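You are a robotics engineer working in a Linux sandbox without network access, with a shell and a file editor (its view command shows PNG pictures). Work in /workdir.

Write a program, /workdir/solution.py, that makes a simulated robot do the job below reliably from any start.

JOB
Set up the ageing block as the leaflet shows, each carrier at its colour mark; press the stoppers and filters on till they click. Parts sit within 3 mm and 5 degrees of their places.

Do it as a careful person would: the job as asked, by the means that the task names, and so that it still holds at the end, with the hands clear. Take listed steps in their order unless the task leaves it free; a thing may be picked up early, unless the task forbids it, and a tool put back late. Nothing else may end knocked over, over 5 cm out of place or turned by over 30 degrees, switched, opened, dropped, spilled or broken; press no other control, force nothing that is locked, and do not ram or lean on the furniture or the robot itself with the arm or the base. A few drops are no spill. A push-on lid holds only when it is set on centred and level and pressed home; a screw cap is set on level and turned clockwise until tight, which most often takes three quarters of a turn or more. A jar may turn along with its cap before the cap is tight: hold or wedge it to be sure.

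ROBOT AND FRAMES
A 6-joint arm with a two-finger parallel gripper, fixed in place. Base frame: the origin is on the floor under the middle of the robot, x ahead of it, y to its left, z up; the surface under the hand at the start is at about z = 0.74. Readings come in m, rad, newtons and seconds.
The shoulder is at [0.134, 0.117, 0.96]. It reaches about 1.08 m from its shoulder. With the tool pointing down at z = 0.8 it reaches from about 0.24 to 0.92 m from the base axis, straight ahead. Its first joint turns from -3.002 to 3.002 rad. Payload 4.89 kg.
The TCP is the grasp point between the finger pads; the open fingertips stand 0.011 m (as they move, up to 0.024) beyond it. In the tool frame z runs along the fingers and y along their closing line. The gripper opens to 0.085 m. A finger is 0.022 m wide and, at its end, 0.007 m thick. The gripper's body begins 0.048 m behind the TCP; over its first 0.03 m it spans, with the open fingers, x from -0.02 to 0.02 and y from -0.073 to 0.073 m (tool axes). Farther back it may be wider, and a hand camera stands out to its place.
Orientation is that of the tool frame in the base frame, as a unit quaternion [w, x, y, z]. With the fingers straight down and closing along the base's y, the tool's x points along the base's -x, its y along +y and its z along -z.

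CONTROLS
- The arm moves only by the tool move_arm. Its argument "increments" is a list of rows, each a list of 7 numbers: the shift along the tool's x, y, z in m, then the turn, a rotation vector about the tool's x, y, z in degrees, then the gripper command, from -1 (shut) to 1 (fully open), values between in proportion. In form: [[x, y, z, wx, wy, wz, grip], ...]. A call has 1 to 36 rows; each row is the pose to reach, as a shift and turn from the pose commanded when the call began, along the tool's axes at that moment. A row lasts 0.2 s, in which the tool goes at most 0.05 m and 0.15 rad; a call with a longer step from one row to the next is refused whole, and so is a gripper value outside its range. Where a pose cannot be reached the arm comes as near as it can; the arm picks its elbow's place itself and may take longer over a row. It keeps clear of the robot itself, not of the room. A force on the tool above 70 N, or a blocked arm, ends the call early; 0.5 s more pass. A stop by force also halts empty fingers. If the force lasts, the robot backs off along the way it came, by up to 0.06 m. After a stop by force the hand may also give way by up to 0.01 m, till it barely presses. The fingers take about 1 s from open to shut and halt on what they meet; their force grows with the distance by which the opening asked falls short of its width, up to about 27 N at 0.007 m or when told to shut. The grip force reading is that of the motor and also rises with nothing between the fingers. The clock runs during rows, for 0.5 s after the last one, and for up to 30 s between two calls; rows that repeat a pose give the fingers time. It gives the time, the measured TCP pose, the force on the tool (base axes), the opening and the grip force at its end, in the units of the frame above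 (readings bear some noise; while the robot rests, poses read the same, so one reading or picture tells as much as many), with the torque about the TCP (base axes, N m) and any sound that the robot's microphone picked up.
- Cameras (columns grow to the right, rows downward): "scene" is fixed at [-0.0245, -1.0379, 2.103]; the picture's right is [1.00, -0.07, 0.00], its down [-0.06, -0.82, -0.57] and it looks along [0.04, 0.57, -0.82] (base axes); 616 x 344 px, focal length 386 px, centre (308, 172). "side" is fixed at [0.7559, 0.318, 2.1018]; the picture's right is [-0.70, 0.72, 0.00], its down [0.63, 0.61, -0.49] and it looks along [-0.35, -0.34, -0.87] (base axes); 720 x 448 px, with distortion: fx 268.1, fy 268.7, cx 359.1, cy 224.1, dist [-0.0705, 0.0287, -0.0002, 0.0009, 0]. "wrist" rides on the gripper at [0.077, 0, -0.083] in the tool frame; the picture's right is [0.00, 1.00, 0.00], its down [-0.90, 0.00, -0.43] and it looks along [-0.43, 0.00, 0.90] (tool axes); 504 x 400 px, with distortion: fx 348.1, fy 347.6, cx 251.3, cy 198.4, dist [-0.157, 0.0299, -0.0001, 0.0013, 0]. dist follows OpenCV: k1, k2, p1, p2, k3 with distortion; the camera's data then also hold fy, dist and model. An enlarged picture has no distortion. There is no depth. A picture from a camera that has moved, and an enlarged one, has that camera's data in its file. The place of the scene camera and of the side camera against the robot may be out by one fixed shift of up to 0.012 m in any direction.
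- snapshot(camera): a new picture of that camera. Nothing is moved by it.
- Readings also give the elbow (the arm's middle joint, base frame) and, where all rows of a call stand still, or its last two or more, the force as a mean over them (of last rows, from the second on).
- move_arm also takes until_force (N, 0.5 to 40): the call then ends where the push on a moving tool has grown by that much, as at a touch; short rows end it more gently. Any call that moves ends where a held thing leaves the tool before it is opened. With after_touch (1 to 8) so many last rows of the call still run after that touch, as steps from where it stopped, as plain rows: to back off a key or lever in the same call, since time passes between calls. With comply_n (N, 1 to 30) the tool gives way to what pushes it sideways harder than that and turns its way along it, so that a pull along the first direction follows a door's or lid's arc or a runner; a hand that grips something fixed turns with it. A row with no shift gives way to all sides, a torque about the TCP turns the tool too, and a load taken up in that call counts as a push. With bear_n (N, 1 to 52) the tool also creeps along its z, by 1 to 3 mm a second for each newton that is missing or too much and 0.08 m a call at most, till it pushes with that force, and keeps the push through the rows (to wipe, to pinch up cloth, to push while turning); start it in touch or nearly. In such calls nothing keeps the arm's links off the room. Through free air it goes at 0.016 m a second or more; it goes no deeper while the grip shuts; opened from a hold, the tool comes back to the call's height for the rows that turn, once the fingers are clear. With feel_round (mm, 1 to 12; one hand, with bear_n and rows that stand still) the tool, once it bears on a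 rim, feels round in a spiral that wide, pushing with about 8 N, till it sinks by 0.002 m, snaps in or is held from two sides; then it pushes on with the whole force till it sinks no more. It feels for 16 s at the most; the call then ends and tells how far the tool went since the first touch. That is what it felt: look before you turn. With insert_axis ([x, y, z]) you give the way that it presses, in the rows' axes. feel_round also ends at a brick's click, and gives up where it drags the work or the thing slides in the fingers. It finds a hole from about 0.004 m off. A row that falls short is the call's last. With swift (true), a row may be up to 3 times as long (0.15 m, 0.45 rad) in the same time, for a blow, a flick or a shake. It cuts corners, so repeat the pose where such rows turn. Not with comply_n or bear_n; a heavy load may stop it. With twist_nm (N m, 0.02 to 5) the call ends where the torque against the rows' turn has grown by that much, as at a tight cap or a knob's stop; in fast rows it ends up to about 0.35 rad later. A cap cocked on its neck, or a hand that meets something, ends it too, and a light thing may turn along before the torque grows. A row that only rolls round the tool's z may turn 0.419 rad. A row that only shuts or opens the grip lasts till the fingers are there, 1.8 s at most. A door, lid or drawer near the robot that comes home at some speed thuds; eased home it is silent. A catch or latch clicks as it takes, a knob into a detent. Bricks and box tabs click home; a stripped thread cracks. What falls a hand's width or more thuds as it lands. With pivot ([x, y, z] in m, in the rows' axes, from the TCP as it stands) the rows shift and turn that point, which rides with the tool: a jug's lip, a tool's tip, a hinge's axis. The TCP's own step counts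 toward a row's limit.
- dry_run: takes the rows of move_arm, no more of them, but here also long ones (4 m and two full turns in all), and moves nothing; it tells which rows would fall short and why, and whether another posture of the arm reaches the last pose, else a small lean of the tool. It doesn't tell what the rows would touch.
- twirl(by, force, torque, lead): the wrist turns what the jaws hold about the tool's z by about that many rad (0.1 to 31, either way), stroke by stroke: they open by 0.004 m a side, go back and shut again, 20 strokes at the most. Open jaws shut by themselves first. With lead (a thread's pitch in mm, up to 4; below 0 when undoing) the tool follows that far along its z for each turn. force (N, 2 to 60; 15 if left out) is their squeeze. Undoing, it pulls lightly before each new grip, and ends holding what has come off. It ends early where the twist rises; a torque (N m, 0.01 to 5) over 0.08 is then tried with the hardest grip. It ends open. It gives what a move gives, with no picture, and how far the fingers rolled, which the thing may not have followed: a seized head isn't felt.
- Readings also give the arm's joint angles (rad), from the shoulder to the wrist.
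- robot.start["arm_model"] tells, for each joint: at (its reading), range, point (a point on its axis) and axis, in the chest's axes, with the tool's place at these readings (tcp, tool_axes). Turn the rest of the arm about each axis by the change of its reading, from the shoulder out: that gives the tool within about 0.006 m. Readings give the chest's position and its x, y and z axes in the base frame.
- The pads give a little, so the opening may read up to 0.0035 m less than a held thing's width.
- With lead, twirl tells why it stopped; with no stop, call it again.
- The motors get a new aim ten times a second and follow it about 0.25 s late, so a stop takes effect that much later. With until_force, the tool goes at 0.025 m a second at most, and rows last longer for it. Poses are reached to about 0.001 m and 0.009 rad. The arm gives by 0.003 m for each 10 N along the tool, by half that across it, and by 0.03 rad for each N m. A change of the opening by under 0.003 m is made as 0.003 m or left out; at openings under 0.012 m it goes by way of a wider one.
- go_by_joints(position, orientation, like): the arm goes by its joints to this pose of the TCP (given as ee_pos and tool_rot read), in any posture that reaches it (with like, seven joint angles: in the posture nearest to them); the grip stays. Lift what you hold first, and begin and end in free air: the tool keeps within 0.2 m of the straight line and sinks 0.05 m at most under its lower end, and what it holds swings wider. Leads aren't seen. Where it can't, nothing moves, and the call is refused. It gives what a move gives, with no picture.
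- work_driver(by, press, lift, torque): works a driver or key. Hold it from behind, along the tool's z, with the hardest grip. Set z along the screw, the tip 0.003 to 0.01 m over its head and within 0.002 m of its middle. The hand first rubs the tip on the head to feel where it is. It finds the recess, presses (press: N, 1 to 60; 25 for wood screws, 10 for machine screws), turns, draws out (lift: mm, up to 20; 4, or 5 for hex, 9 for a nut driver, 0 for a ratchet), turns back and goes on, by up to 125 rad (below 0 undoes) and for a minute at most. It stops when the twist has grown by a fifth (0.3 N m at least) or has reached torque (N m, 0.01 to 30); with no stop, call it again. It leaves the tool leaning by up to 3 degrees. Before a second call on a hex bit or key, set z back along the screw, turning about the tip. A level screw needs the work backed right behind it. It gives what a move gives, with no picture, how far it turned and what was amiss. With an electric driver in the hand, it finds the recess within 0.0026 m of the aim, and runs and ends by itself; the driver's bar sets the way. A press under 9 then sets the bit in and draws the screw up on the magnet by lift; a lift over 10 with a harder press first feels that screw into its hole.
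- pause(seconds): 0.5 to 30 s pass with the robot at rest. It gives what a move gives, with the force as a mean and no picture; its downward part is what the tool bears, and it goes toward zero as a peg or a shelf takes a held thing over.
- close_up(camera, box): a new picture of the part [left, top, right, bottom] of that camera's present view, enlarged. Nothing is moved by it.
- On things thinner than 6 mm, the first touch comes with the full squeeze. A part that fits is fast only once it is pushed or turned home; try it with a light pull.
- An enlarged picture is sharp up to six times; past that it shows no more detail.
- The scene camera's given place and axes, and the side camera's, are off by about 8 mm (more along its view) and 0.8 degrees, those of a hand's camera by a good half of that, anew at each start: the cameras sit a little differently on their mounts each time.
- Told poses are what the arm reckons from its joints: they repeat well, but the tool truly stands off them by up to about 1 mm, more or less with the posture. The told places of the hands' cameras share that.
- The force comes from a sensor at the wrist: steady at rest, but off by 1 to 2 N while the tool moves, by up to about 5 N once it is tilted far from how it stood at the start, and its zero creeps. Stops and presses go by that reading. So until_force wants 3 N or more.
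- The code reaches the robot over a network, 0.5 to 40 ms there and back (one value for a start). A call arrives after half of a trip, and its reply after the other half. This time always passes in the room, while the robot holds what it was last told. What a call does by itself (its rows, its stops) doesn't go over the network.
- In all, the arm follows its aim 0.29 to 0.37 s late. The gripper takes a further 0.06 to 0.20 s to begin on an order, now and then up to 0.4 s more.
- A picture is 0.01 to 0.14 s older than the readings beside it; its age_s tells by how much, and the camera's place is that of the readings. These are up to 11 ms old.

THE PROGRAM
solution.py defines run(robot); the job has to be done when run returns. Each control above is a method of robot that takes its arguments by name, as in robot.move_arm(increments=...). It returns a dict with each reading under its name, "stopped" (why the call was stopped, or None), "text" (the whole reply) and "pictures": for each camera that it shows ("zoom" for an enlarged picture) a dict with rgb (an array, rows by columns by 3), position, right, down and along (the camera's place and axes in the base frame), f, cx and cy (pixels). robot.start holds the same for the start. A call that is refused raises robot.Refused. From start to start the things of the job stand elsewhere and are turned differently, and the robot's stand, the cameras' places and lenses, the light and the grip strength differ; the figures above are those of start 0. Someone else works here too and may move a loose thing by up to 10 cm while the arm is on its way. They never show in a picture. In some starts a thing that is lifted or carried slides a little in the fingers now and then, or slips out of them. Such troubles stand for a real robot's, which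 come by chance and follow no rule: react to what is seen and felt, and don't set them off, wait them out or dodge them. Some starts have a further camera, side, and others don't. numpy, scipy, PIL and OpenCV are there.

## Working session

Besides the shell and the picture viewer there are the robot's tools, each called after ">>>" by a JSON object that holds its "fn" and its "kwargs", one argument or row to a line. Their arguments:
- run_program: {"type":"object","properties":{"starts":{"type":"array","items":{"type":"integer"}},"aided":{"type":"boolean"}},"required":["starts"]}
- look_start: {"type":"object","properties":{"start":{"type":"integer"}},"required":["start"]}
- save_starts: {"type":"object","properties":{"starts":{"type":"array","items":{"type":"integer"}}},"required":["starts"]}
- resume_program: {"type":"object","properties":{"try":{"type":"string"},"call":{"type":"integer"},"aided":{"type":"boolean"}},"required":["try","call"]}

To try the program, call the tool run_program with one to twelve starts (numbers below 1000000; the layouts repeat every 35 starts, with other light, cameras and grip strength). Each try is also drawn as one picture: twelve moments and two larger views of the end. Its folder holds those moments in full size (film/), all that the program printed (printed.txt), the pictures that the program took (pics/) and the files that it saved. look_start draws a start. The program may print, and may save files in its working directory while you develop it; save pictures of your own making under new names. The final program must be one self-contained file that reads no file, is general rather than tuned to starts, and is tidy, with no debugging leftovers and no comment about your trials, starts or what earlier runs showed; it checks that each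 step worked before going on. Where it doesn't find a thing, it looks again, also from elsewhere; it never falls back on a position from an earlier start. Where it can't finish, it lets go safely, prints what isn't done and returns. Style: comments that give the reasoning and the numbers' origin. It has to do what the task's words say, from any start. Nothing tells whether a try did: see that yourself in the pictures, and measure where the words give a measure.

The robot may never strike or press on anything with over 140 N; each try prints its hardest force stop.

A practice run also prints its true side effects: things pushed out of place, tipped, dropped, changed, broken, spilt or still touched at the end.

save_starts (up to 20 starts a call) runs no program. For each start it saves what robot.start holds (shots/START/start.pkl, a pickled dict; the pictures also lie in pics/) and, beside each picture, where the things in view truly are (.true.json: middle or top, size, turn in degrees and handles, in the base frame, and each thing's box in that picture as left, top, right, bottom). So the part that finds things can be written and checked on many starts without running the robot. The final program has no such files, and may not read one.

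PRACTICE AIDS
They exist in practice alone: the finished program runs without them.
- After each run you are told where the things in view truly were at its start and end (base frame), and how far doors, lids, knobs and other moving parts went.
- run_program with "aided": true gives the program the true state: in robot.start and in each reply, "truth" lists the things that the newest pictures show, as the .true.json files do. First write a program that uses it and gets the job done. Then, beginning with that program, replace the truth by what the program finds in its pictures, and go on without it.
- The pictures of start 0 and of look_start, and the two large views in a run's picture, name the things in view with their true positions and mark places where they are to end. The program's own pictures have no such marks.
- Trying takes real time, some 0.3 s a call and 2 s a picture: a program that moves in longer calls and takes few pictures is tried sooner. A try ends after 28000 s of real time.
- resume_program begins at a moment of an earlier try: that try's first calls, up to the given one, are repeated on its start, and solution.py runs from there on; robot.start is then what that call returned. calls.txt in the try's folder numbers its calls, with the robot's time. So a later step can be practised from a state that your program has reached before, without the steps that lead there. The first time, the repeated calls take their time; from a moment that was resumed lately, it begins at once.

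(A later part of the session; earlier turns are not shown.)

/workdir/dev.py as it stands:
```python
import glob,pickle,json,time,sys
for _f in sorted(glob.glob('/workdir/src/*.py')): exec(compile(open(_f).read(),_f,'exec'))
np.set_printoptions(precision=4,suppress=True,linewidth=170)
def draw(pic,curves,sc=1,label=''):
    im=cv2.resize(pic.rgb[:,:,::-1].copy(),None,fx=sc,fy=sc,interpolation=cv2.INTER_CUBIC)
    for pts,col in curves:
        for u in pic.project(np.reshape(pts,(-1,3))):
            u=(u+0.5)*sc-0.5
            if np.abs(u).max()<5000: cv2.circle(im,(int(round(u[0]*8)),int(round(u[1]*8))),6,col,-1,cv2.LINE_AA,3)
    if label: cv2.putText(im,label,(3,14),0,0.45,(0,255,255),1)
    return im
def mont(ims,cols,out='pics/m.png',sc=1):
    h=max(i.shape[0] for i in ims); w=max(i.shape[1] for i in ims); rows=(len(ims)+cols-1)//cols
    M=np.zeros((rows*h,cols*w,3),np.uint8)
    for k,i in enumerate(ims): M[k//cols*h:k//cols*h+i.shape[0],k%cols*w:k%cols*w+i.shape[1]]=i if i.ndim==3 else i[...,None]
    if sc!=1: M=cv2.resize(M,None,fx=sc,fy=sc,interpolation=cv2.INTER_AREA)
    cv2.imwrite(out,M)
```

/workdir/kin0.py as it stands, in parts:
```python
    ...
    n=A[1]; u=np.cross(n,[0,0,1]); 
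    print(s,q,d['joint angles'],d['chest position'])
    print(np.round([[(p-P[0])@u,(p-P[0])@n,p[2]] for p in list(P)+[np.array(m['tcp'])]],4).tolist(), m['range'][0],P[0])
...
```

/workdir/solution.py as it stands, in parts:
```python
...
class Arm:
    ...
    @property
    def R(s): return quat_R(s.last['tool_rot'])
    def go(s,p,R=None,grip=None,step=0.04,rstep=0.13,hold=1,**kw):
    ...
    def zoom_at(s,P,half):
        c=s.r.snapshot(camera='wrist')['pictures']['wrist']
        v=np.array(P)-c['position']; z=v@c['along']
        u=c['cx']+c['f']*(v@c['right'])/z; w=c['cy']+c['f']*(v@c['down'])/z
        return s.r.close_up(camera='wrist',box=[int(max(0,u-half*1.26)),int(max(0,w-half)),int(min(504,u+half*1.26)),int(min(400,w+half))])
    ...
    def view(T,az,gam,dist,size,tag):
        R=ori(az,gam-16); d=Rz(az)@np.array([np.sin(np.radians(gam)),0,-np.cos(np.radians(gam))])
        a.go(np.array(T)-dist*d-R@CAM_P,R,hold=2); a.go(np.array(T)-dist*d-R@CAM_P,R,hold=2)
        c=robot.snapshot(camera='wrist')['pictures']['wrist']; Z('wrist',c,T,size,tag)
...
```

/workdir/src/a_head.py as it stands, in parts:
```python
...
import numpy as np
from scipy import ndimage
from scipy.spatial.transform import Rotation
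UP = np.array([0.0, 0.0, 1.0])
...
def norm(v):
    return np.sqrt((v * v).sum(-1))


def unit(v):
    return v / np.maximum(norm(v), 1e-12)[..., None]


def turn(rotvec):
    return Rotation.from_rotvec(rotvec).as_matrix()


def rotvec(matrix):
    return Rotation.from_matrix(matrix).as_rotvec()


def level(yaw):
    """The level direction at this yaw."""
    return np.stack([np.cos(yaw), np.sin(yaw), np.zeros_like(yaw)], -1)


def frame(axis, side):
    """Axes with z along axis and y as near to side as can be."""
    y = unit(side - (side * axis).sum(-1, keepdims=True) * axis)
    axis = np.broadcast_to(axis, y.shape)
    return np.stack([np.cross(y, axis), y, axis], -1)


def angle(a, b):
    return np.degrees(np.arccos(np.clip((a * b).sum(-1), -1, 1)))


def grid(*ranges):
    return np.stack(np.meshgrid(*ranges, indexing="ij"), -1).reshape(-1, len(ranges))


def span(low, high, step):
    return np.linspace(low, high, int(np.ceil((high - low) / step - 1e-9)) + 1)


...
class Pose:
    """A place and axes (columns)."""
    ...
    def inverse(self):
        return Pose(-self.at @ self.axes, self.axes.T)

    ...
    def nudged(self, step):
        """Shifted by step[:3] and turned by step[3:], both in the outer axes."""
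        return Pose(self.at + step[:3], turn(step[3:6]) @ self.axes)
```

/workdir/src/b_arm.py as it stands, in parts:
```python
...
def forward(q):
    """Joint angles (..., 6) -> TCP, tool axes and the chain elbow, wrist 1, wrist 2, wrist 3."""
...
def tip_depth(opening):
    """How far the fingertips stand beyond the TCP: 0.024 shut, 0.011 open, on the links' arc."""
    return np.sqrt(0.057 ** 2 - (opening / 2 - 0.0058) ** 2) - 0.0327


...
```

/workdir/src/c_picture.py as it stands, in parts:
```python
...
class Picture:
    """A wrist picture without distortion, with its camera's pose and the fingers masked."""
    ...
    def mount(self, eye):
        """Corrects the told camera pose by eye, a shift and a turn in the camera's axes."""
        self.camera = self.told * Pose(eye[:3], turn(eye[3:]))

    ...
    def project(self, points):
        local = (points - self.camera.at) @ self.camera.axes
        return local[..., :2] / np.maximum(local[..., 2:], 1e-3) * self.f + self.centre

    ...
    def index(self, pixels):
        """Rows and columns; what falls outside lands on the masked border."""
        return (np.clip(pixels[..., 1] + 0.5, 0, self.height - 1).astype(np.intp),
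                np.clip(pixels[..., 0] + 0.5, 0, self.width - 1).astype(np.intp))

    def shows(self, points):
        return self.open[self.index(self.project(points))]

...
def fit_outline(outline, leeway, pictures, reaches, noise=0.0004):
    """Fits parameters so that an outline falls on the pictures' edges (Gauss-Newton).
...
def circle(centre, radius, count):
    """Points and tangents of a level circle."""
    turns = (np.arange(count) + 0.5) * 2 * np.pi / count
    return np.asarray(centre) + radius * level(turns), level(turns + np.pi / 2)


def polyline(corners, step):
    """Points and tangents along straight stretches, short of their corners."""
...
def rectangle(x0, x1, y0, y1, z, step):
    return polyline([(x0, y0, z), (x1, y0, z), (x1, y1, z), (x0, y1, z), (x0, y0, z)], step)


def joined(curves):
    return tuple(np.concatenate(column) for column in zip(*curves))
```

View /workdir/pics/m.png

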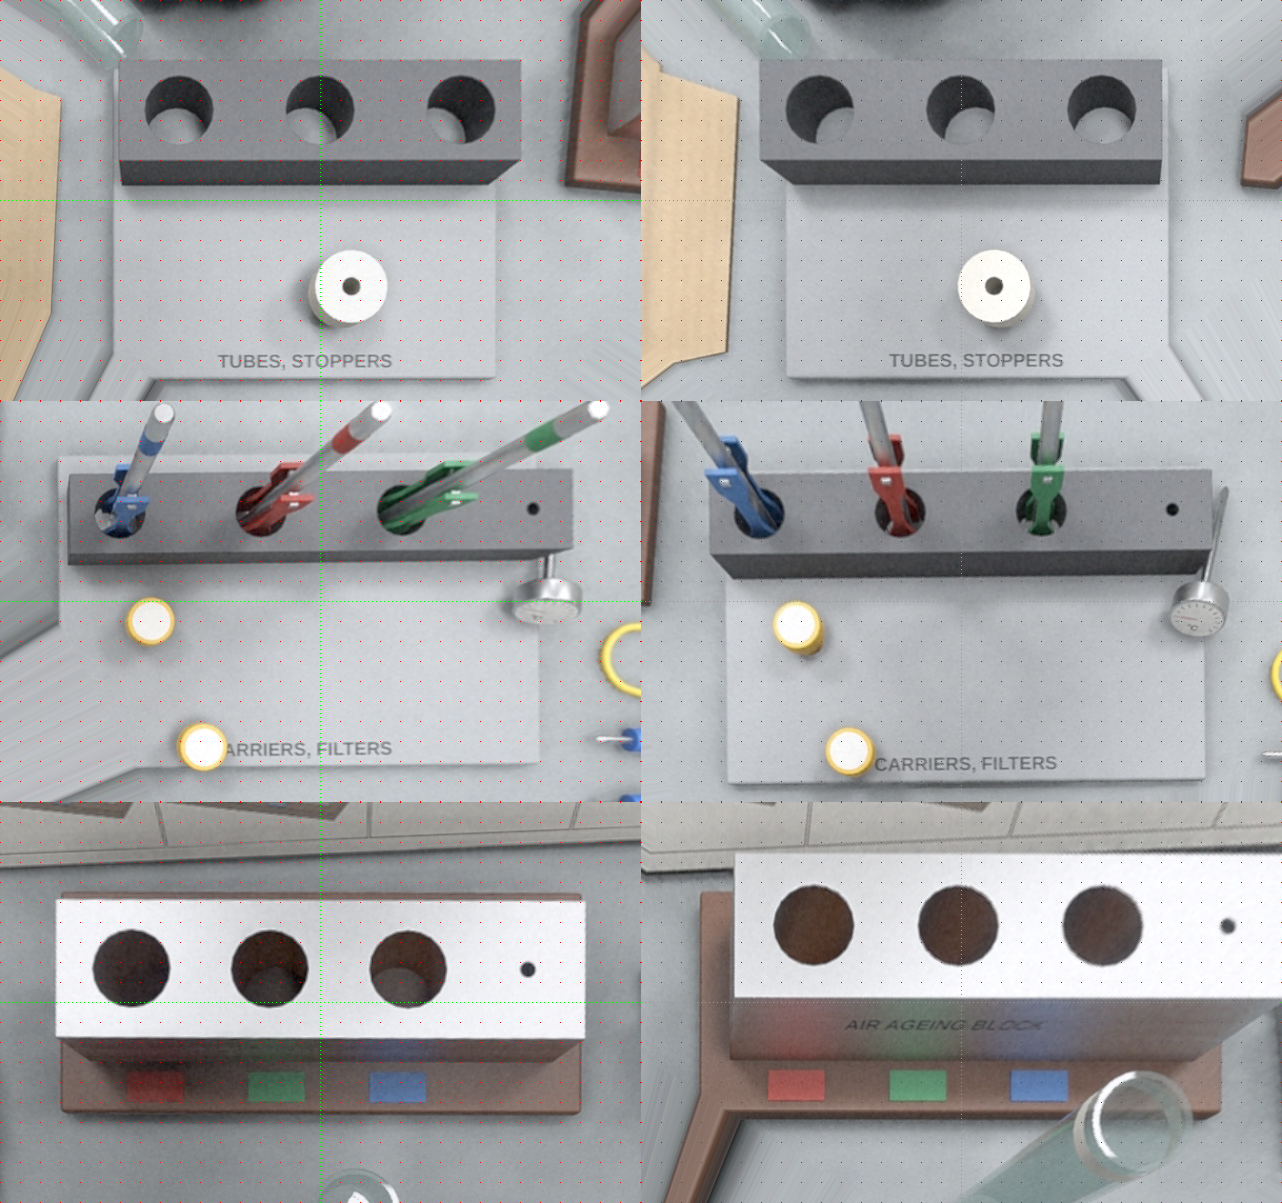

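```bash
cd /workdir
cat > src/d_shapes.py <<'E'

# ---------------------------------------------------------------- the things' shapes
# All sizes were measured on enlarged pictures of the parts.

class Fixture:
    """The block or a board: boxes to keep clear of, and the outline of its level top."""

    def __init__(self, name, top, boxes, holes):
        self.name, self.top, self.holes = name, top, np.array(holes)
        self.boxes = [np.array(box) for box in boxes]
        (x0, y0, _), (x1, y1, _) = self.boxes[0]
        self.points, self.tangents = joined(
            [rectangle(x0, x1, y0, y1, 0, 0.005)]
            + [circle((x, 0, 0), radius, max(int(2200 * radius), 12)) for x, radius in holes])

    def outline(self, pose):
        return pose(self.points), self.tangents @ pose.axes.T, np.ones(len(self.points), bool)


# A fixture's origin is the middle of its top, x along its holes, with the small hole at +x.
BLOCK = Fixture("ageing block", 0.797,
                [((-0.115, -0.03, -0.057), (0.115, 0.03, 0)), ((-0.13, -0.055, -0.057), (0.13, 0.055, -0.045))],
                [(-0.082, 0.0168), (-0.022, 0.0168), (0.038, 0.0168), (0.090, 0.0031)])
TUBE_BOARD = Fixture("tube board", 0.778,
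                     [((-0.1, -0.025, -0.03), (0.1, 0.025, 0)), ((-0.105, -0.13, -0.038), (0.105, 0.04, -0.03))],
                     [(-0.07, 0.017), (0.0, 0.017), (0.07, 0.017)])
CARRIER_BOARD = Fixture("carrier board", 0.778,
                        [((-0.125, -0.02, -0.03), (0.125, 0.02, 0)), ((-0.13, -0.13, -0.038), (0.13, 0.04, -0.03))],
                        [(-0.10, 0.0125), (-0.03, 0.0125), (0.04, 0.0125), (0.105, 0.0031)])
BOARD = 0.008


class Kind:
    """A part that is round about its z axis; z points up when it sits in the block.

    solids: stacked cylinders (from z, to z, radius). rims: circles that show (z, radius).
    rests: how it can rest on a level top (tilt in degrees, height of its middle)."""

    def __init__(self, name, solids, rims, rests, glass=False, plates=None):
        self.name, self.solids, self.rests, self.glass = name, np.array(solids), rests, glass
        self.half = self.solids[:, 1].max()
        self.radius = self.solids[:, 2].max()
        self.plates = plates
        self.rims = joined([circle((0, 0, z), r, int(np.clip(2400 * r, 12, 36))) for z, r in rims])
        # The side lines, as height and radius; where they lie depends on the line of sight.
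        self.sides = np.array([(z, r) for low, high, r in solids if high - low > 0.005
                               for z in span(low + 0.0015, high - 0.0015, max(0.002, (high - low) / 24))])

    def outline(self, pose, camera):
        """Points and tangents of the edges, and which of them the part leaves in sight."""
        eye = pose.inverse()(camera)
        toward, far = np.arctan2(eye[1], eye[0]), np.hypot(eye[0], eye[1])
        # The rims are turned toward the camera, so that the part's own spin doesn't count.
        spin = np.column_stack([level(toward), level(toward + np.pi / 2), UP])
        curves = [(self.rims[0] @ spin.T, self.rims[1] @ spin.T)]
        z, r = self.sides.T
        for sign in (-1, 1):
            around = toward + sign * np.arccos(np.minimum(r / max(far, 1e-6), 1))
            curves.append((r[:, None] * level(around) + z[:, None] * UP, np.tile(UP, (len(z), 1))))
        if self.plates is not None:
            curves.append(self.plates)
        points, tangents = joined(curves)
        seen = np.ones(len(points), bool) if self.glass else ~self.hides(points, eye)
        # An edge that runs along the line of sight shows no direction.
        seen &= np.abs((unit(eye - points) * tangents).sum(1)) < 0.985
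        return pose(points), tangents @ pose.axes.T, seen

    def hides(self, points, eye, inset=0.0003):
        """Whether the lines from points to eye (both in the part's frame) pass through the part."""
        way = eye - points
        rise = np.where(np.abs(way[:, 2]) < 1e-9, 1e-9, way[:, 2])
        closest = -(points[:, :2] * way[:, :2]).sum(1) / np.maximum((way[:, :2] ** 2).sum(1), 1e-12)
        hidden = np.zeros(len(points), bool)
        for low, high, radius in self.solids:
            a, b = (low + inset - points[:, 2]) / rise, (high - inset - points[:, 2]) / rise
            first, last = np.maximum(np.minimum(a, b), 0), np.minimum(np.maximum(a, b), 1)
            at = np.clip(closest, first, last)
            hidden |= (first < last) & (norm(points[:, :2] + at[:, None] * way[:, :2]) < radius - inset)
        return hidden

    def spheres(self):
        """Centres and radii of spheres that about fill the part."""
        return np.array([(0, 0, z, r) for low, high, r in self.solids
                         for z in span(min(low + r, (low + high) / 2), max(high - r, (low + high) / 2), 0.012)])


def specimen_outline():
    """The upper ends and the necks of the two dumb-bell strips that hang on a carrier."""
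    half = [(0.0068, 0.0), (0.0068, -0.013), (0.003, -0.024), (0.003, -0.042)]
    line = [(-x, z) for x, z in half[::-1]] + half
    return joined([polyline([(x, y, z) for x, z in line], 0.003) for y in (-0.0085, 0.0085)])


THERMOMETER = Kind("thermometer", [(-0.0435, 0.0315, 0.0025), (0.0315, 0.0435, 0.0145)],
                   [(-0.0435, 0.0015), (0.0315, 0.0143), (0.0432, 0.0141)], [(81, 0.009)])
TUBE = Kind("tube", [(-0.055, 0.055, 0.016)],
            [(-0.055, 0.0157), (0.045, 0.016), (0.051, 0.016), (0.055, 0.0157)],
            [(0, 0.055), (90, 0.016)], glass=True)
CARRIER = Kind("carrier", [(-0.075, -0.072, 0.012), (-0.072, 0.075, 0.004)],
               [(-0.072, 0.012), (0.045, 0.004), (0.060, 0.004), (0.0745, 0.0035)],
               [(0, 0.075), (93, 0.009)], plates=specimen_outline())
STOPPER = Kind("stopper", [(-0.014, -0.002, 0.013), (-0.002, 0.014, 0.018)],
               [(-0.014, 0.0045), (-0.012, 0.013), (-0.002, 0.018), (0.014, 0.018), (0.014, 0.0045)],
               [(0, 0.014), (70, 0.016), (90, 0.018), (180, 0.014)])
FILTER = Kind("filter", [(-0.012, 0.001, 0.008), (0.001, 0.012, 0.012)],
              [(-0.012, 0.0045), (-0.012, 0.0078), (0.0014, 0.0117), (0.0116, 0.0117), (0.012, 0.0095)],
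              [(0, 0.012), (74, 0.011), (90, 0.012), (180, 0.012)])


def tilted(tilt, yaw):
    """Axes whose z leans by tilt (degrees) toward yaw (rad)."""
    return turn(yaw * UP) @ turn([0, np.radians(tilt), 0])


class Part:
    def __init__(self, kind, pose, colour=None):
        self.kind, self.pose, self.colour = kind, pose, colour
        self.placed = False

    def __str__(self):
        return f"{self.colour} {self.kind.name}" if self.colour else self.kind.name

E
cat > src/e_world.py <<'E'

# ---------------------------------------------------------------- room to move

def hand_spheres(opening):
    """Spheres (centre in the tool frame, radius) that cover the hand; the fingers come first."""
    half, tip = opening / 2, tip_depth(opening)
    finger = [(x, half + y, tip, 0.0) for x in (-0.0105, 0.0105) for y in (0.0, 0.007)]
    finger += [(x, half + r, tip - back, r) for x in (-0.007, 0.0, 0.007)
               for back, r in ((0.004, 0.004), (0.011, 0.004), (0.019, 0.005), (0.029, 0.006))]
    finger += [(x, half + 0.014, tip - 0.049, 0.014) for x in (-0.005, 0.005)]
    finger += [(0.0, y, z, 0.021) for y in (0.022, 0.043 + 0.11 * opening) for z in (-0.067, -0.087)]
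    body = [(0.0, 0.0, -0.068, 0.021)] + [(0.0, 0.0, z, 0.043) for z in span(-0.27, -0.105, 0.03)]
    body += [(0.083, 0.0, -0.095, 0.023), (0.055, 0.0, -0.11, 0.012)]
    body += [(-0.043, y, z, 0.017) for y in (-0.009, 0.009) for z in (-0.09, -0.11)]
    return np.array(finger + [(x, -y, z, r) for x, y, z, r in finger] + body)


FINGER_SPHERES = 44


def arm_spheres(q):
    """Centres and radii of spheres over the wrist and the forearm."""
    elbow, first, second, third = forward(q)[2]
    links = [(second, third, (-0.2, 0.2, 0.6), 0.045), (first, second, (-0.1, 0.3, 0.65), 0.048),
             (first, elbow, (0.12, 0.25, 0.4, 0.6), 0.045)]
    return (np.stack([a + (b - a) * share for a, b, shares, _ in links for share in shares], -2),
            np.array([radius for _, _, shares, radius in links for _ in shares]))


class World:
    """What is known to stand on the bench."""

    CELL = 0.008

    def __init__(self):
        self.fixtures, self.parts = {}, []
        self.clutter = None
        self.corner = np.array([-0.4, -1.4, BENCH])

    def solids(self, skip=()):
        """Each solid's pose and half sizes: three for a box, radius and half height if round."""
        for fixture, pose in self.fixtures.items():
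            for low, high in fixture.boxes:
                yield Pose(pose((low + high) / 2), pose.axes), (high - low) / 2
        for part in self.parts:
            if part not in skip and part.pose is not None:
                for low, high, radius in part.kind.solids:
                    yield (Pose(part.pose((low + high) / 2 * UP), part.pose.axes),
                           np.array([radius, (high - low) / 2]))
                if part.kind.plates is not None:
                    yield Pose(part.pose(-0.035 * UP), part.pose.axes), np.array([0.011, 0.035])

    def gaps(self, points, skip=(), within=0.09):
        """Distances from points to the nearest known thing, the bench top aside."""
        flat = points.reshape(-1, 3)
        gap = np.full(len(flat), within)
        for pose, half in self.solids(skip):
            near = np.flatnonzero((np.abs(flat - pose.at) < norm(half) + within).all(1))
            local = np.abs((flat[near] - pose.at) @ pose.axes)
            if len(half) == 2:
                local = np.stack([np.hypot(local[:, 0], local[:, 1]), local[:, 2]], 1)
            over = local - half
            gap[near] = np.minimum(gap[near], norm(np.maximum(over, 0)) + np.minimum(over.max(1), 0))
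        return gap.reshape(points.shape[:-1])

    def clutter_gaps(self, points):
        """Distances from points to whatever else the stereo pictures showed."""
        if self.clutter is None:
            return np.ones(points.shape[:-1])
        cells = (points.reshape(-1, 3) - self.corner) / self.CELL - 0.5
        return ndimage.map_coordinates(self.clutter, cells.T, order=1, mode="nearest").reshape(points.shape[:-1])

    def set_clutter(self, points):
        """Takes all beneath these points as solid."""
        shape = (225, 350, 70)
        cells = np.floor((points - self.corner) / self.CELL).astype(int)
        cells = cells[((cells >= 0) & (cells < shape)).all(1)]
        top = np.full(shape[:2], -1)
        np.maximum.at(top, (cells[:, 0], cells[:, 1]), cells[:, 2])
        top = ndimage.grey_closing(top, size=5)
        free = np.arange(shape[2]) > top[..., None]
        if not free.all():
            self.clutter = ((ndimage.distance_transform_edt(free) - 0.5) * self.CELL).astype(np.float32)

    def room(self, q, opening, skip=(), load=None):
        """The least clearance of the fingers and of the rest of the robot at joint angles q (n, 6).

        load: spheres of a held part, in the tool frame; they count with the rest."""
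        at, axes, _ = forward(q)
        spheres = hand_spheres(opening) if load is None else np.vstack([hand_spheres(opening), load])
        links, link_radii = arm_spheres(q)
        centres = np.concatenate([at[:, None] + spheres[:, :3] @ axes.transpose(0, 2, 1), links], 1)
        radii = np.concatenate([spheres[:, 3], link_radii])
        gap = np.minimum(self.gaps(centres, skip), centres[..., 2] - BENCH) - radii
        other = self.clutter_gaps(centres) - radii
        # The stereo points are only good to some 8 mm, so fingers may come that much nearer.
        return (np.minimum(gap, other + 0.008)[:, :FINGER_SPHERES].min(1),
                np.minimum(gap, other)[:, FINGER_SPHERES:].min(1))

    def in_sight(self, points, camera, skip=()):
        """Whether no known thing stands between each point and the camera (glass doesn't count)."""
        skip = list(skip) + [part for part in self.parts if part.kind.glass]
        steps = np.concatenate([span(0.004, 0.06, 0.004), span(0.066, 0.2, 0.007)])
        line = points[..., None, :] + steps[:, None] * unit(camera - points)[..., None, :]
        return self.gaps(line, skip, within=0.002).min(-1) > 0

    def floor(self, point):
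        """The height of the top under a point: the bench, or a board."""
        for fixture, pose in self.fixtures.items():
            low, high = fixture.boxes[1]
            local = pose.inverse()(point)
            if (local[:2] > low[:2]).all() and (local[:2] < high[:2]).all():
                return fixture.top + high[2]
        return BENCH

E
cat > src/f_motion.py <<'E'

# ---------------------------------------------------------------- moving and looking

class Trouble(Exception):
    """A step that didn't work and may be tried again."""


OPEN = 0.085
# Moves across the bench pass above this height: the finished block's filters reach 0.92.
CRUISE = 0.95
# The wrist camera in the tool frame, and its lean toward the fingers (from the robot's data).
LENS, LENS_LEAN = np.array([0.077, 0.0, -0.083]), 25.5
# What is looked at is put this many degrees above the picture's middle, clear of the fingers.
AIM_HIGH = 9.5


def hand_axes(yaw, lean):
    """Fingers down, leaning by lean (degrees) toward yaw (rad), the camera on the other side."""
    lean = np.radians(lean)
    z = np.sin(lean)[..., None] * level(yaw) - np.cos(lean)[..., None] * UP
    return frame(z, level(yaw + np.pi / 2))


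def bearing(point):
    return np.arctan2(point[1] - SHOULDER[1], point[0] - SHOULDER[0])


class Arm:
    def __init__(self, robot, world):
        self.robot, self.world = robot, world
        self.reading = robot.start
        self.eye = np.zeros(6)
        self.asked = OPEN
        self.held, self.hold = None, None

    @property
    def pose(self):
        w, x, y, z = self.reading["tool_rot"]
        return Pose(self.reading["ee_pos"], Rotation.from_quat([x, y, z, w]).as_matrix())

    @property
    def joints(self):
        return np.delete(self.reading["joint angles"], 2)

    @property
    def opening(self):
        return self.reading["opening"]

    @property
    def force(self):
        return np.array(self.reading["contact_force"])

    def load(self):
        """Spheres over the held part, in the tool frame."""
        if self.held is None:
            return None
        spheres = self.held.kind.spheres()
        return np.column_stack([self.hold(spheres[:, :3]), spheres[:, 3]])

    def rows(self, poses, rest=1, **options):
        """One call of move_arm through these poses, reckoned from the present reading."""
        back = self.pose.inverse()
        grip = 2 * self.asked / OPEN - 1
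        steps = [back * pose for pose in poses]
        rows = [[*map(float, step.at), *map(float, np.degrees(rotvec(step.axes))), float(grip)] for step in steps]
        try:
            self.reading = self.robot.move_arm(increments=rows + rows[-1:] * rest, **options)
        except self.robot.Refused as refusal:
            raise Trouble(f"a move was refused ({refusal})")
        return self.reading["stopped"]

    def follow(self, poses, **options):
        """Goes through poses in calls of at most 34 rows and well under half a turn."""
        while poses:
            turned = [norm(rotvec(self.pose.axes.T @ pose.axes)) > 2.6 for pose in poses[:34]]
            count = max(turned.index(True), 1) if any(turned) else 34
            # Each call begins from a reading, which may be a little off the last row.
            first = self.between(self.pose, poses[0], 0.049, 0.147)
            if self.rows(first + poses[1:count], **options):
                return self.reading["stopped"]
            poses = poses[count:]
        return None

    @staticmethod
    def between(start, goal, step=0.04, swing=0.12):
        shift, spin = goal.at - start.at, rotvec(goal.axes @ start.axes.T)
        count = int(np.ceil(max(norm(shift) / step, norm(spin) / swing, 1e-6)))
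        return [start.nudged(np.concatenate([shift, spin]) * k / count) for k in range(1, count + 1)]

    def line(self, goal, step=0.03, **options):
        """Goes straight to goal; tells why it stopped short, if it did."""
        return self.follow(self.between(self.pose, goal, step), **options)

    def settle(self, goal, within=0.0003):
        """Takes out what is left between the reading and goal."""
        for _ in range(3):
            if norm(goal.at - self.pose.at) < within and norm(rotvec(goal.axes @ self.pose.axes.T)) < 0.003:
                break
            self.line(goal)

    def set_fingers(self, opening):
        self.asked = float(np.clip(opening, 0, OPEN))
        self.rows([self.pose], rest=2)

    def lowest(self, q):
        at, axes, _ = forward(q)
        spheres = hand_spheres(self.opening)
        spheres = spheres if self.held is None else np.vstack([spheres, self.load()])
        return (at[:, None, 2] + axes[:, 2] @ spheres[:, :3].T - spheres[:, 3]).min(1)

    def clearance(self, q):
        return np.minimum(*self.world.room(q, self.opening, (self.held,), self.load()))

    def raised(self, pose, height):
        """Joint angles for the pose lifted till the hand is above height, drawn in if out of reach."""
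        q = inverse(pose.at, pose.axes)[0]
        lift = max(height - self.lowest(q[None])[0], 0)
        for back in span(0, 0.3, 0.02):
            q, fits = inverse(pose.at + lift * UP - back * level(bearing(pose.at)), pose.axes)
            if fits:
                break
        return q

    def route(self, goal):
        """Joint angles along a way to goal: direct if that is clear, else by way of greater heights."""
        start, end = inverse(self.pose.at, self.pose.axes)[0], inverse(goal.at, goal.axes)[0]
        ends = self.clearance(np.array([start, end]))
        best = None
        for height in (0.0, CRUISE, CRUISE + 0.06, CRUISE + 0.12, CRUISE + 0.2):
            corners = [start, self.raised(self.pose, height), self.raised(goal, height), end]
            legs = [a + (b - a) * span(0, 1, 0.015 / max(np.abs(b - a) @ [1, 1, 0.7, 0.3, 0.3, 0.15], 0.015))[1:, None]
                    for a, b in zip(corners, corners[1:])]
            path = np.vstack(legs)
            at = forward(path)[0]
            # Near its ends the way can't have more room than they have.
            wanted = np.minimum(0.03, np.minimum(ends[0] - 0.003 + 0.1 * norm(at - at[0]),
                                                 ends[1] - 0.003 + 0.1 * norm(at - at[-1])))
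            short = (wanted - self.clearance(path)).max()
            # Things may have been moved, so a long way across never runs low.
            if norm(at[0, :2] - at[-1, :2]) > 0.1 or np.abs(end - start)[5] > 0.8:
                short = max(short, CRUISE - 0.03 - self.lowest(legs[1]).min())
            if best is None or short < best[0]:
                best = short, path
            if short <= 0:
                break
        if best[0] > 0.02:
            raise Trouble("there is no clear way for the arm")
        return best[1]

    def travel(self, goal):
        """Goes to goal through free air."""
        at, axes, _ = forward(self.route(goal))
        path, poses = [Pose(a, b) for a, b in zip(at, axes)] + [goal], [self.pose]
        for here, then in zip(path, path[1:]):
            if norm(then.at - poses[-1].at) > 0.045 or norm(rotvec(then.axes @ poses[-1].axes.T)) > 0.135:
                poses.append(here)
        stopped = self.follow(poses[1:] + [goal])
        if stopped:
            raise Trouble(f"the arm was stopped on its way ({stopped})")

    def snapshot(self):
        data = self.robot.snapshot(camera="wrist")["pictures"]["wrist"]
        self.lens = data
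        return Picture(data, self.pose, self.opening, self.eye)

    def close_up(self, points, margin):
        """An enlarged picture of these points with margin (m) around them."""
        lens = self.robot.start["pictures"]["wrist"]
        size = np.array(lens["rgb"].shape[1::-1])
        tool = self.pose
        camera = Pose(tool(LENS), tool.axes @ turn([0, -np.radians(LENS_LEAN), 0]) @ turn(np.pi / 2 * UP))
        local = (camera * Pose(self.eye[:3], turn(self.eye[3:]))).inverse()(np.reshape(points, (-1, 3)))
        depth = np.maximum(local[:, 2:], 0.03)
        plane = np.clip(np.vstack([(local[:, :2] + sign * margin) / depth for sign in (-1, 1)]), -1, 1)
        pixels = plane * (1 + lens["dist"][0] * (plane ** 2).sum(1, keepdims=True)) * lens["f"] + (lens["cx"], lens["cy"])
        # Past six times an enlargement shows no more.
        half = size / 2 * np.clip((np.ptp(pixels, axis=0) / size).max(), 1 / 6, 1)
        middle = np.clip((pixels.min(0) + pixels.max(0)) / 2, half, size - half)
        box = [int(round(v)) for v in (*(middle - half), *(middle + half))]
        return Picture(self.robot.close_up(camera="wrist", box=box)["pictures"]["zoom"], tool, self.opening, self.eye)

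    def viewpoints(self, target, distances, slants=(15, 27, 39, 51, 62), yaws=span(-100, 100, 20)):
        """Free poses that look at target: (tool pose, direction of sight) for each."""
        distance, slant, yaw = grid(distances, slants, yaws).T
        yaw = bearing(target) + np.radians(yaw)
        sight = hand_axes(yaw, slant)[..., 2]
        axes = hand_axes(yaw, slant + AIM_HIGH - LENS_LEAN)
        at = target - distance[:, None] * sight - axes @ LENS
        q, fits = inverse(at, axes)
        fits[fits] = (self.clearance(q[fits]) > 0.025) & (self.lowest(q[fits]) > 0.885)
        return [(Pose(a, b), s) for a, b, s in zip(at[fits], axes[fits], sight[fits])]

    def effort(self, pose):
        """How far the joints have to turn to get there."""
        return np.abs(inverse(pose.at, pose.axes)[0] - self.joints) @ [1, 1, 0.7, 0.4, 0.4, 0.3]

E
cat > build.sh <<'E'
#!/bin/sh
# build.sh [extra file]: solution.py = src/*.py (+ a practice driver)
cat src/*.py $1 > solution.py && python3 -m py_compile solution.py
E
chmod +x build.sh
cat > t.py <<'E'
from dev import *
import json
eye=np.array([0.0034,0.0014,0.0005,0.0064,0.0009,-0.0006])
def pic(n):
    d=json.load(open(f'runs/005_start0/pics/{n}_zoom.json')); d['rgb']=cv2.imread(f'runs/005_start0/pics/{n}_zoom.png')[:,:,::-1]
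    return Picture(d,Pose([0,0,5],np.eye(3)),0.085,eye)
def mk(n):
    p=pic(n); p.open[2:-2,2:-2]=True; return p
ims=[]
for kind,pose,ns in ((STOPPER,Pose([0.644,-0.153,0.754],np.eye(3)),['012']),(TUBE,Pose([0.716,-0.216,0.795],np.eye(3)),['013']),(FILTER,Pose([0.682,-0.452,0.76],np.eye(3)),['016']),
   (CARRIER,Pose([0.8,-0.475,0.823],tilted(0,np.radians(-88))),['017']),(CARRIER,Pose([0.803,-0.545,0.823],tilted(0,np.radians(-88))),['025']),(THERMOMETER,Pose([0.798,-0.638,0.753],tilted(74,np.radians(168))),['024'])):
    P=[mk(n) for n in ns]
    x,d,s=fit_outline(lambda x,p:kind.outline(pose.nudged(x),p.camera.at),[.003]*3+([.1]*3 if kind is THERMOMETER else [0]*3),P,[.004,.003,.002,.001,.001,.001])
    print(kind.name,x*1000,s)
    o=kind.outline(pose.nudged(x),P[0].camera.at); ims.append(draw(P[0],[(o[0][o[2]],(0,0,255))],1.2))
mont(ims,3)
E
python3 t.py
```

```text
stopper [-2.8382 -0.739   1.8081  0.      0.      0.    ] [0.6437]
tube [-2.4401 -0.2328  2.7098  0.      0.      0.    ] [0.5209]
filter [-2.7271 -0.2034  1.8001  0.      0.      0.    ] [0.9093]
carrier [-0.9527  0.1629  4.0064  0.      0.      0.    ] [0.6323]
carrier [0.2486 0.656  3.3176 0.     0.     0.    ] [0.6086]
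thermometer [ -1.5908  -0.2345   0.9583  -6.6596   5.9306 -27.0074] [0.6394]
```

View /workdir/pics/m.png

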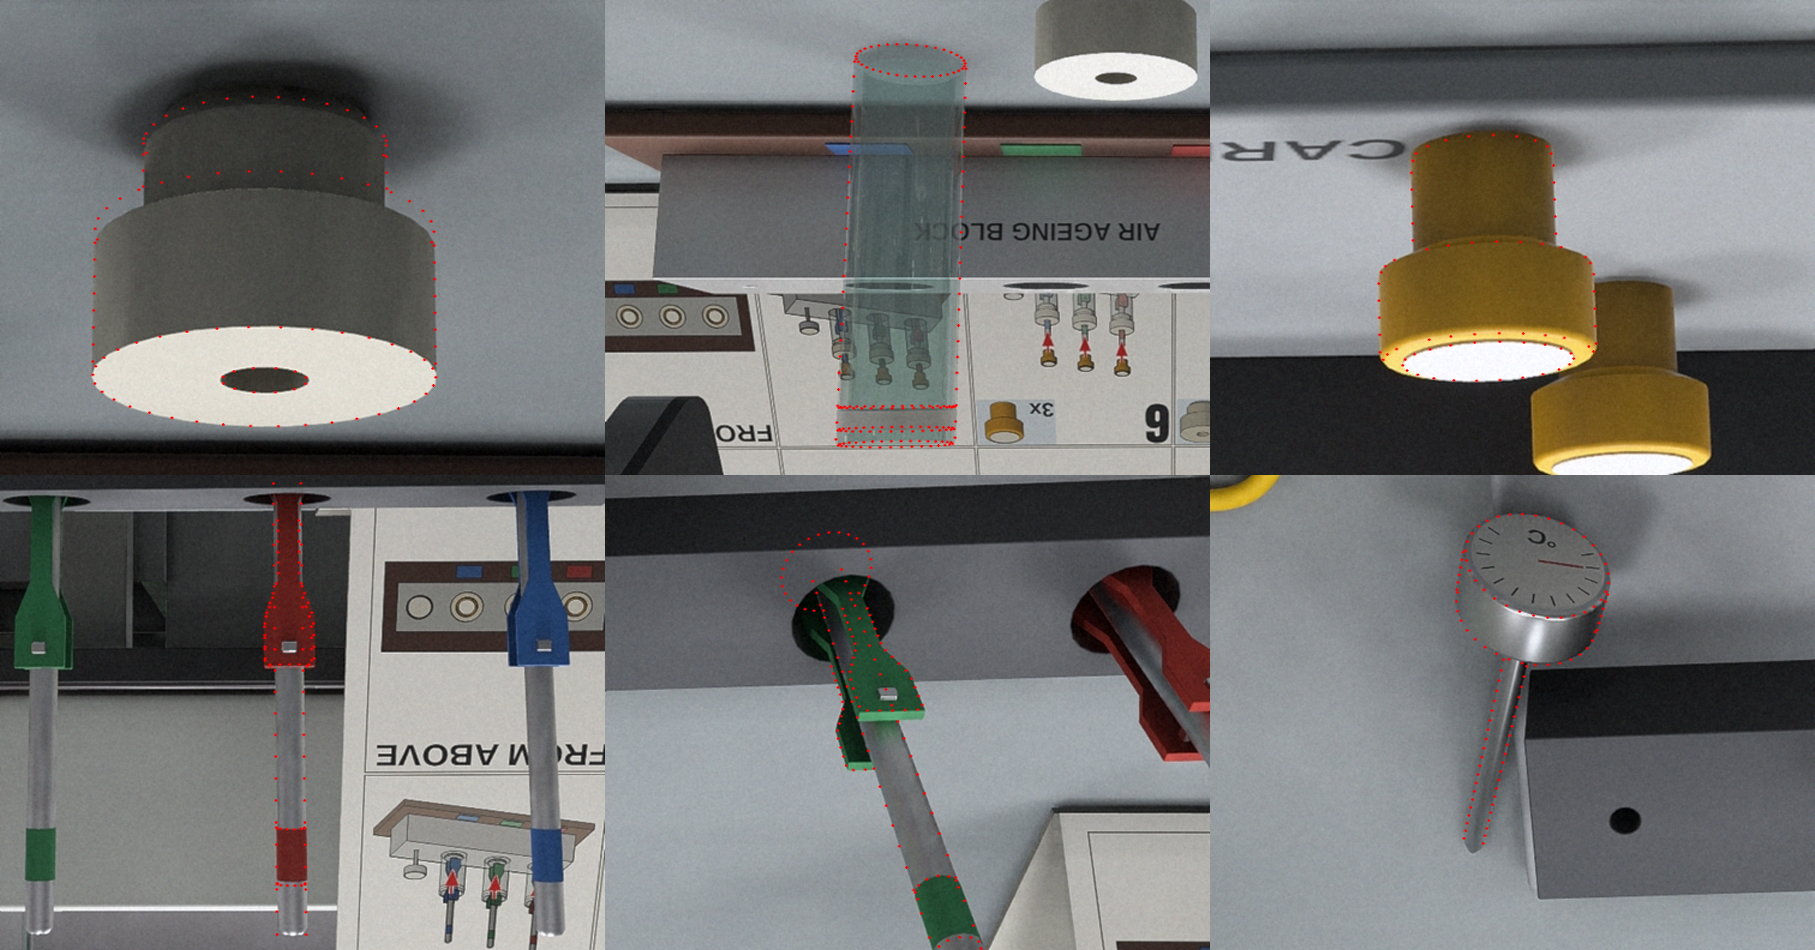

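```bash
cd /workdir; python3 - <<'E'
import re
s=open('src/d_shapes.py').read()
s=s.replace("[(-0.014, -0.002, 0.013), (-0.002, 0.014, 0.018)]","[(-0.014, 0.0, 0.0128), (0.0, 0.014, 0.018)]").replace("(-0.012, 0.013), (-0.002, 0.018)","(-0.011, 0.0128), (0.0, 0.018)")
s=s.replace("(-0.0435, 0.0315, 0.0025)","(-0.0435, 0.0315, 0.002)")
open('src/d_shapes.py','w').write(s)
s=open('src/f_motion.py').read()
s=s.replace('''        data = self.robot.snapshot(camera="wrist")["pictures"]["wrist"]
        self.lens = data
        return Picture(data, self.pose, self.opening, self.eye)''','''        return Picture(self.robot.snapshot(camera="wrist")["pictures"]["wrist"], self.pose, self.opening, self.eye)''')
open('src/f_motion.py','w').write(s)
E
cat > src/g_survey.py <<'E'

# ---------------------------------------------------------------- maps of level planes

class Chart:
    """A level grid over the bench, onto which pictures are laid."""

    def __init__(self, middle, yaw, size, cell):
        self.cell = cell
        self.shape = tuple(int(length / cell) for length in size)
        self.axes = turn(yaw * UP)
        self.yaw = yaw
        self.corner = np.asarray(middle) * (1, 1, 0) - self.axes[:, :2] @ (np.array(self.shape) * cell / 2)

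    def points(self, z, cells=None):
        cells = np.moveaxis(np.indices(self.shape), 0, -1) if cells is None else np.asarray(cells)
        return self.corner + z * UP + self.cell * cells @ self.axes[:, :2].T

    def cells(self, points):
        return (points - self.corner) @ self.axes[:, :2] / self.cell

    def pixels(self, picture, z):
        """Where each cell lies in the picture, by the plane's homography."""
        plane = np.column_stack([self.cell * self.axes[:, :2], self.corner + z * UP - picture.camera.at])
        across, down, depth = (picture.camera.axes.T @ plane).astype(np.float32)
        i, j = np.arange(self.shape[0], dtype=np.float32)[:, None], np.arange(self.shape[1], dtype=np.float32)
        far = np.maximum(depth[0] * i + depth[1] * j + depth[2], 1e-3)
        return np.stack([(row[0] * i + row[1] * j + row[2]) / far * np.float32(picture.f) + np.float32(middle)
                         for row, middle in zip((across, down), picture.centre)], -1)

    def edges(self, pictures, z):
        """The pictures' mean edge directions, as they would run if they lay at height z."""
        total, count = np.zeros(self.shape, np.complex64), np.zeros(self.shape, np.float32)
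        for picture in pictures:
            pixels = self.pixels(picture, z)
            rows, columns = picture.index(pixels)
            i, j = np.nonzero(picture.open[rows, columns][:-1, :-1])
            field = picture.edges(1.2)[rows[i, j], columns[i, j]]
            slope = np.sqrt(field)
            first, second = pixels[i + 1, j] - pixels[i, j], pixels[i, j + 1] - pixels[i, j]
            laid = (slope.real * first[:, 0] + slope.imag * first[:, 1]
                    + 1j * (slope.real * second[:, 0] + slope.imag * second[:, 1])) ** 2
            # Near views are sharper and count more.
            weight = np.minimum(np.abs(first[:, 0] * second[:, 1] - first[:, 1] * second[:, 0])
                                / (self.cell * 900) ** 2, 1)
            total[i, j] += weight * laid / (np.abs(laid) + 1e-9) * np.abs(field)
            count[i, j] += weight
        return total / np.maximum(count, 0.15)

    def scan(self, field, points, tangents, yaws, most):
        """The best places of a level outline in a field of edges: (score, point, yaw) for each."""
        spectrum = np.fft.fft2(field)
        best, best_yaw = np.full(self.shape, -1.0, np.float32), np.zeros(self.shape)
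        for yaw in yaws:
            axes = turn((yaw - self.yaw) * UP)
            cells = np.round(points @ axes[:2].T / self.cell).astype(int)
            along = tangents @ axes[:2].T
            stencil = np.zeros(self.shape, np.complex64)
            np.add.at(stencil, tuple(cells.T), -(along[:, 0] + 1j * along[:, 1]) ** 2 / len(points))
            score = np.fft.ifft2(spectrum * np.conj(np.fft.fft2(stencil))).real
            best_yaw[score > best] = yaw
            best = np.maximum(best, score)
        peaks = np.argwhere(best == ndimage.maximum_filter(best, int(0.025 / self.cell)))
        peaks = peaks[np.argsort(-best[tuple(peaks.T)])[:most]]
        return [(best[tuple(cell)], self.points(0, cell), best_yaw[tuple(cell)]) for cell in peaks]


def scan_fixture(fixture, chart, pictures, yaws=np.radians(np.arange(0, 360, 4))):
    """The likeliest pose of a fixture on the chart, and its score."""
    field = chart.edges(pictures, fixture.top)
    score, at, yaw = chart.scan(field, fixture.points, fixture.tangents, yaws, 1)[0]
    return Pose(at + fixture.top * UP, turn(yaw * UP)), score


def fit_fixture(fixture, pose, pictures, reaches=(0.005, 0.003, 0.0015, 0.001), height=0.001):
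    x, _, shares = fit_outline(lambda x, picture: fixture.outline(pose.nudged(x)),
                               [0.005, 0.005, height, 0, 0, 0.05], pictures, reaches)
    return pose.nudged(x), shares


# ---------------------------------------------------------------- first look round

def overlook(arm, yaw, radius, height, lean):
    """A picture from above the bench, with the camera at this radius and height."""
    axes = hand_axes(yaw, lean)
    arm.travel(Pose(SHOULDER * (1, 1, 0) + radius * level(yaw) + height * UP - axes @ LENS, axes))
    return arm.snapshot()


def find_block(arm):
    """Pans along the bench from high up till the block shows."""
    first, best = bearing(arm.pose.at), (None, 0)
    for off in (0, -30, 30, -60, 60, -90, 90, -120, 120):
        yaw = np.clip(first + np.radians(off), -2.0, 2.0)
        picture = overlook(arm, yaw, 0.48, 1.30, 12)
        chart = Chart(SHOULDER + 0.72 * level(yaw), yaw, (0.8, 1.0), 0.0025)
        pose, _ = scan_fixture(BLOCK, chart, [picture])
        pose, shares = fit_fixture(BLOCK, pose, [picture], height=0.005)
        score = shares[0] * picture.shows(pose(BLOCK.points)).mean()
        best = max(best, (pose, score), key=lambda found: found[1])
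        if score > 0.75:
            break
    if best[1] < 0.5:
        raise Trouble("the ageing block is not to be seen")
    return Pose(best[0].at * (1, 1, 0) + BLOCK.top * UP, best[0].axes)


def calibrate(arm, block):
    """Finds how the camera truly sits on the hand, from views of the block from all round.

    A shift of the camera turns with the hand and one of the block doesn't, so views from many
    sides tell them apart. Returns the block's pose and the pictures."""
    views = [view for view in arm.viewpoints(block.at, (0.26, 0.30, 0.34), (12, 25, 38, 50))
             if arm.lowest(inverse(view[0].at, view[0].axes)[0][None])[0] > 0.95]
    pictures, traced = [], []
    for yaw, slant in ((-80, 25), (-40, 50), (0, 12), (0, 50), (40, 50), (80, 25), (40, 12)):
        wanted = hand_axes(bearing(block.at) + np.radians(yaw), slant)
        pose, _ = min(views, key=lambda view: angle(view[1], wanted[:, 2])
                      + 0.4 * angle(view[0].axes[:, 1], wanted[:, 1]) + 30 * abs(view[0].at[2] - 1.03))
        arm.travel(pose)
        picture = arm.close_up(block(grid((-0.13, 0.13), (-0.055, 0.04), (-0.045, 0))), 0.012)
        yaws = np.arctan2(block.axes[1, 0], block.axes[0, 0]) + np.radians(span(-6, 6, 2))
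        seen, _ = scan_fixture(BLOCK, Chart(block.at, 0, (0.4, 0.4), 0.0015), [picture], yaws)
        seen, shares = fit_fixture(BLOCK, seen, [picture], height=0.005)
        if shares[0] > 0.5 and norm(seen.at - block.at) < 0.03:
            pictures.append(picture), traced.append(picture.project(seen(BLOCK.points[::8])))
    if len(pictures) < 4:
        raise Trouble("the block can't be made out from near by")

    def seen_as(x, picture):
        """The block's pose as the uncorrected camera would have it, for block step and eye x."""
        return picture.camera * (picture.told * Pose(x[6:9], turn(x[9:]))).inverse() * block.nudged(x[:6])

    # The mount is off by some 5 mm and half a degree; the bench's height is known.
    leeway = np.array([0.02, 0.02, 0.0005, 1e-5, 1e-5, 0.1] + [0.005] * 3 + [0.01] * 3)
    rough = least_squares(lambda x: np.concatenate(
        [x / leeway] + [(picture.project(seen_as(x, picture)(BLOCK.points[::8])) - pixels).ravel()
                        for picture, pixels in zip(pictures, traced)]), np.zeros(12), x_scale=leeway).x
    fine, _, _ = fit_outline(lambda x, picture: BLOCK.outline(seen_as(rough + x, picture)),
                             leeway, pictures, (0.002, 0.001, 0.001))
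    x = rough + fine
    arm.eye = x[6:]
    for picture in pictures:
        picture.mount(arm.eye)
    return block.nudged(x[:6]), pictures


def survey(arm, middle, turned=0.0):
    """Two rows of overlapping pictures of the bench on both sides of the bearing middle."""
    far = [overlook(arm, middle + np.radians(off + turned), 0.66, 1.20, 7) for off in span(-42, 42, 10.5)[::-1]]
    near = [overlook(arm, middle + np.radians(off + turned), 0.44, 1.20, 1) for off in span(-42, 42, 14)]
    return far, near

E
sed -i 's/^from scipy import ndimage$/from scipy import ndimage\nfrom scipy.optimize import least_squares/' src/a_head.py
mkdir -p drv; cat > drv/collect.py <<'E'
import pickle,time
def run(robot):
    t0=time.time(); world=World(); arm=Arm(robot,world); T={}
    oi=Picture.__init__
    def init(s,data,tool,opening,eye):
        oi(s,data,tool,opening,eye); s.raw=dict(data=data,at=tool.at,axes=tool.axes,opening=opening)
    Picture.__init__=init
    class Spy:
        start=robot.start; Refused=robot.Refused
        def __getattr__(s,n):
            def f(**k):
                r=getattr(robot,n)(**k)
                for t in r.get('truth') or []:
                    if 'centre' in t: T[t['name'],tuple(np.round(t['centre'],2))]=t
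                return r
            return f
    arm.robot=Spy()
    block=find_block(arm); world.fixtures[BLOCK]=block
    block,cal=calibrate(arm,block); world.fixtures[BLOCK]=block
    far,near=survey(arm,bearing(block.at))
    D=dict(eye=arm.eye,block=(block.at,block.axes),cal=[p.raw for p in cal],far=[p.raw for p in far],near=[p.raw for p in near],close=[])
    names={'ageing tube':.075,'bored stopper':.04,'air filter':.04,'dial thermometer':.06,'specimen carrier':.08}
    L=sorted([t for t in T.values() if t['name'] in names],key=lambda t:bearing(t['centre'])); D['truth']=list(T.values())
    for t in L:
        c=np.array(t['centre'])
        V=[v for v in arm.viewpoints(c,(0.28,0.34,0.40),(15,27,39,51),span(-60,60,20)) if arm.lowest(inverse(v[0].at,v[0].axes)[0][None])[0]>(0.96 if norm(v[0].at[:2]-c[:2])>0.1 else 1.0)]
        pics=[]
        for yaw,sl in ((30,39),(-30,27)):
            w=hand_axes(bearing(c)+np.radians(yaw),sl)[:,2]
            pose,_=min(V,key=lambda v:angle(v[1],w)+100*norm(v[0].at-c))
            arm.travel(pose); pics.append(arm.close_up(c,names[t['name']]).raw)
        D['close'].append((t,pics))
    pickle.dump(D,open('data.pkl','wb'))
    print(len(L),len(cal),np.round(block.at,4),np.round(arm.eye*1000,1),round(time.time()-t0))
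E
./build.sh drv/collect.py
```

```text
(no output)
```

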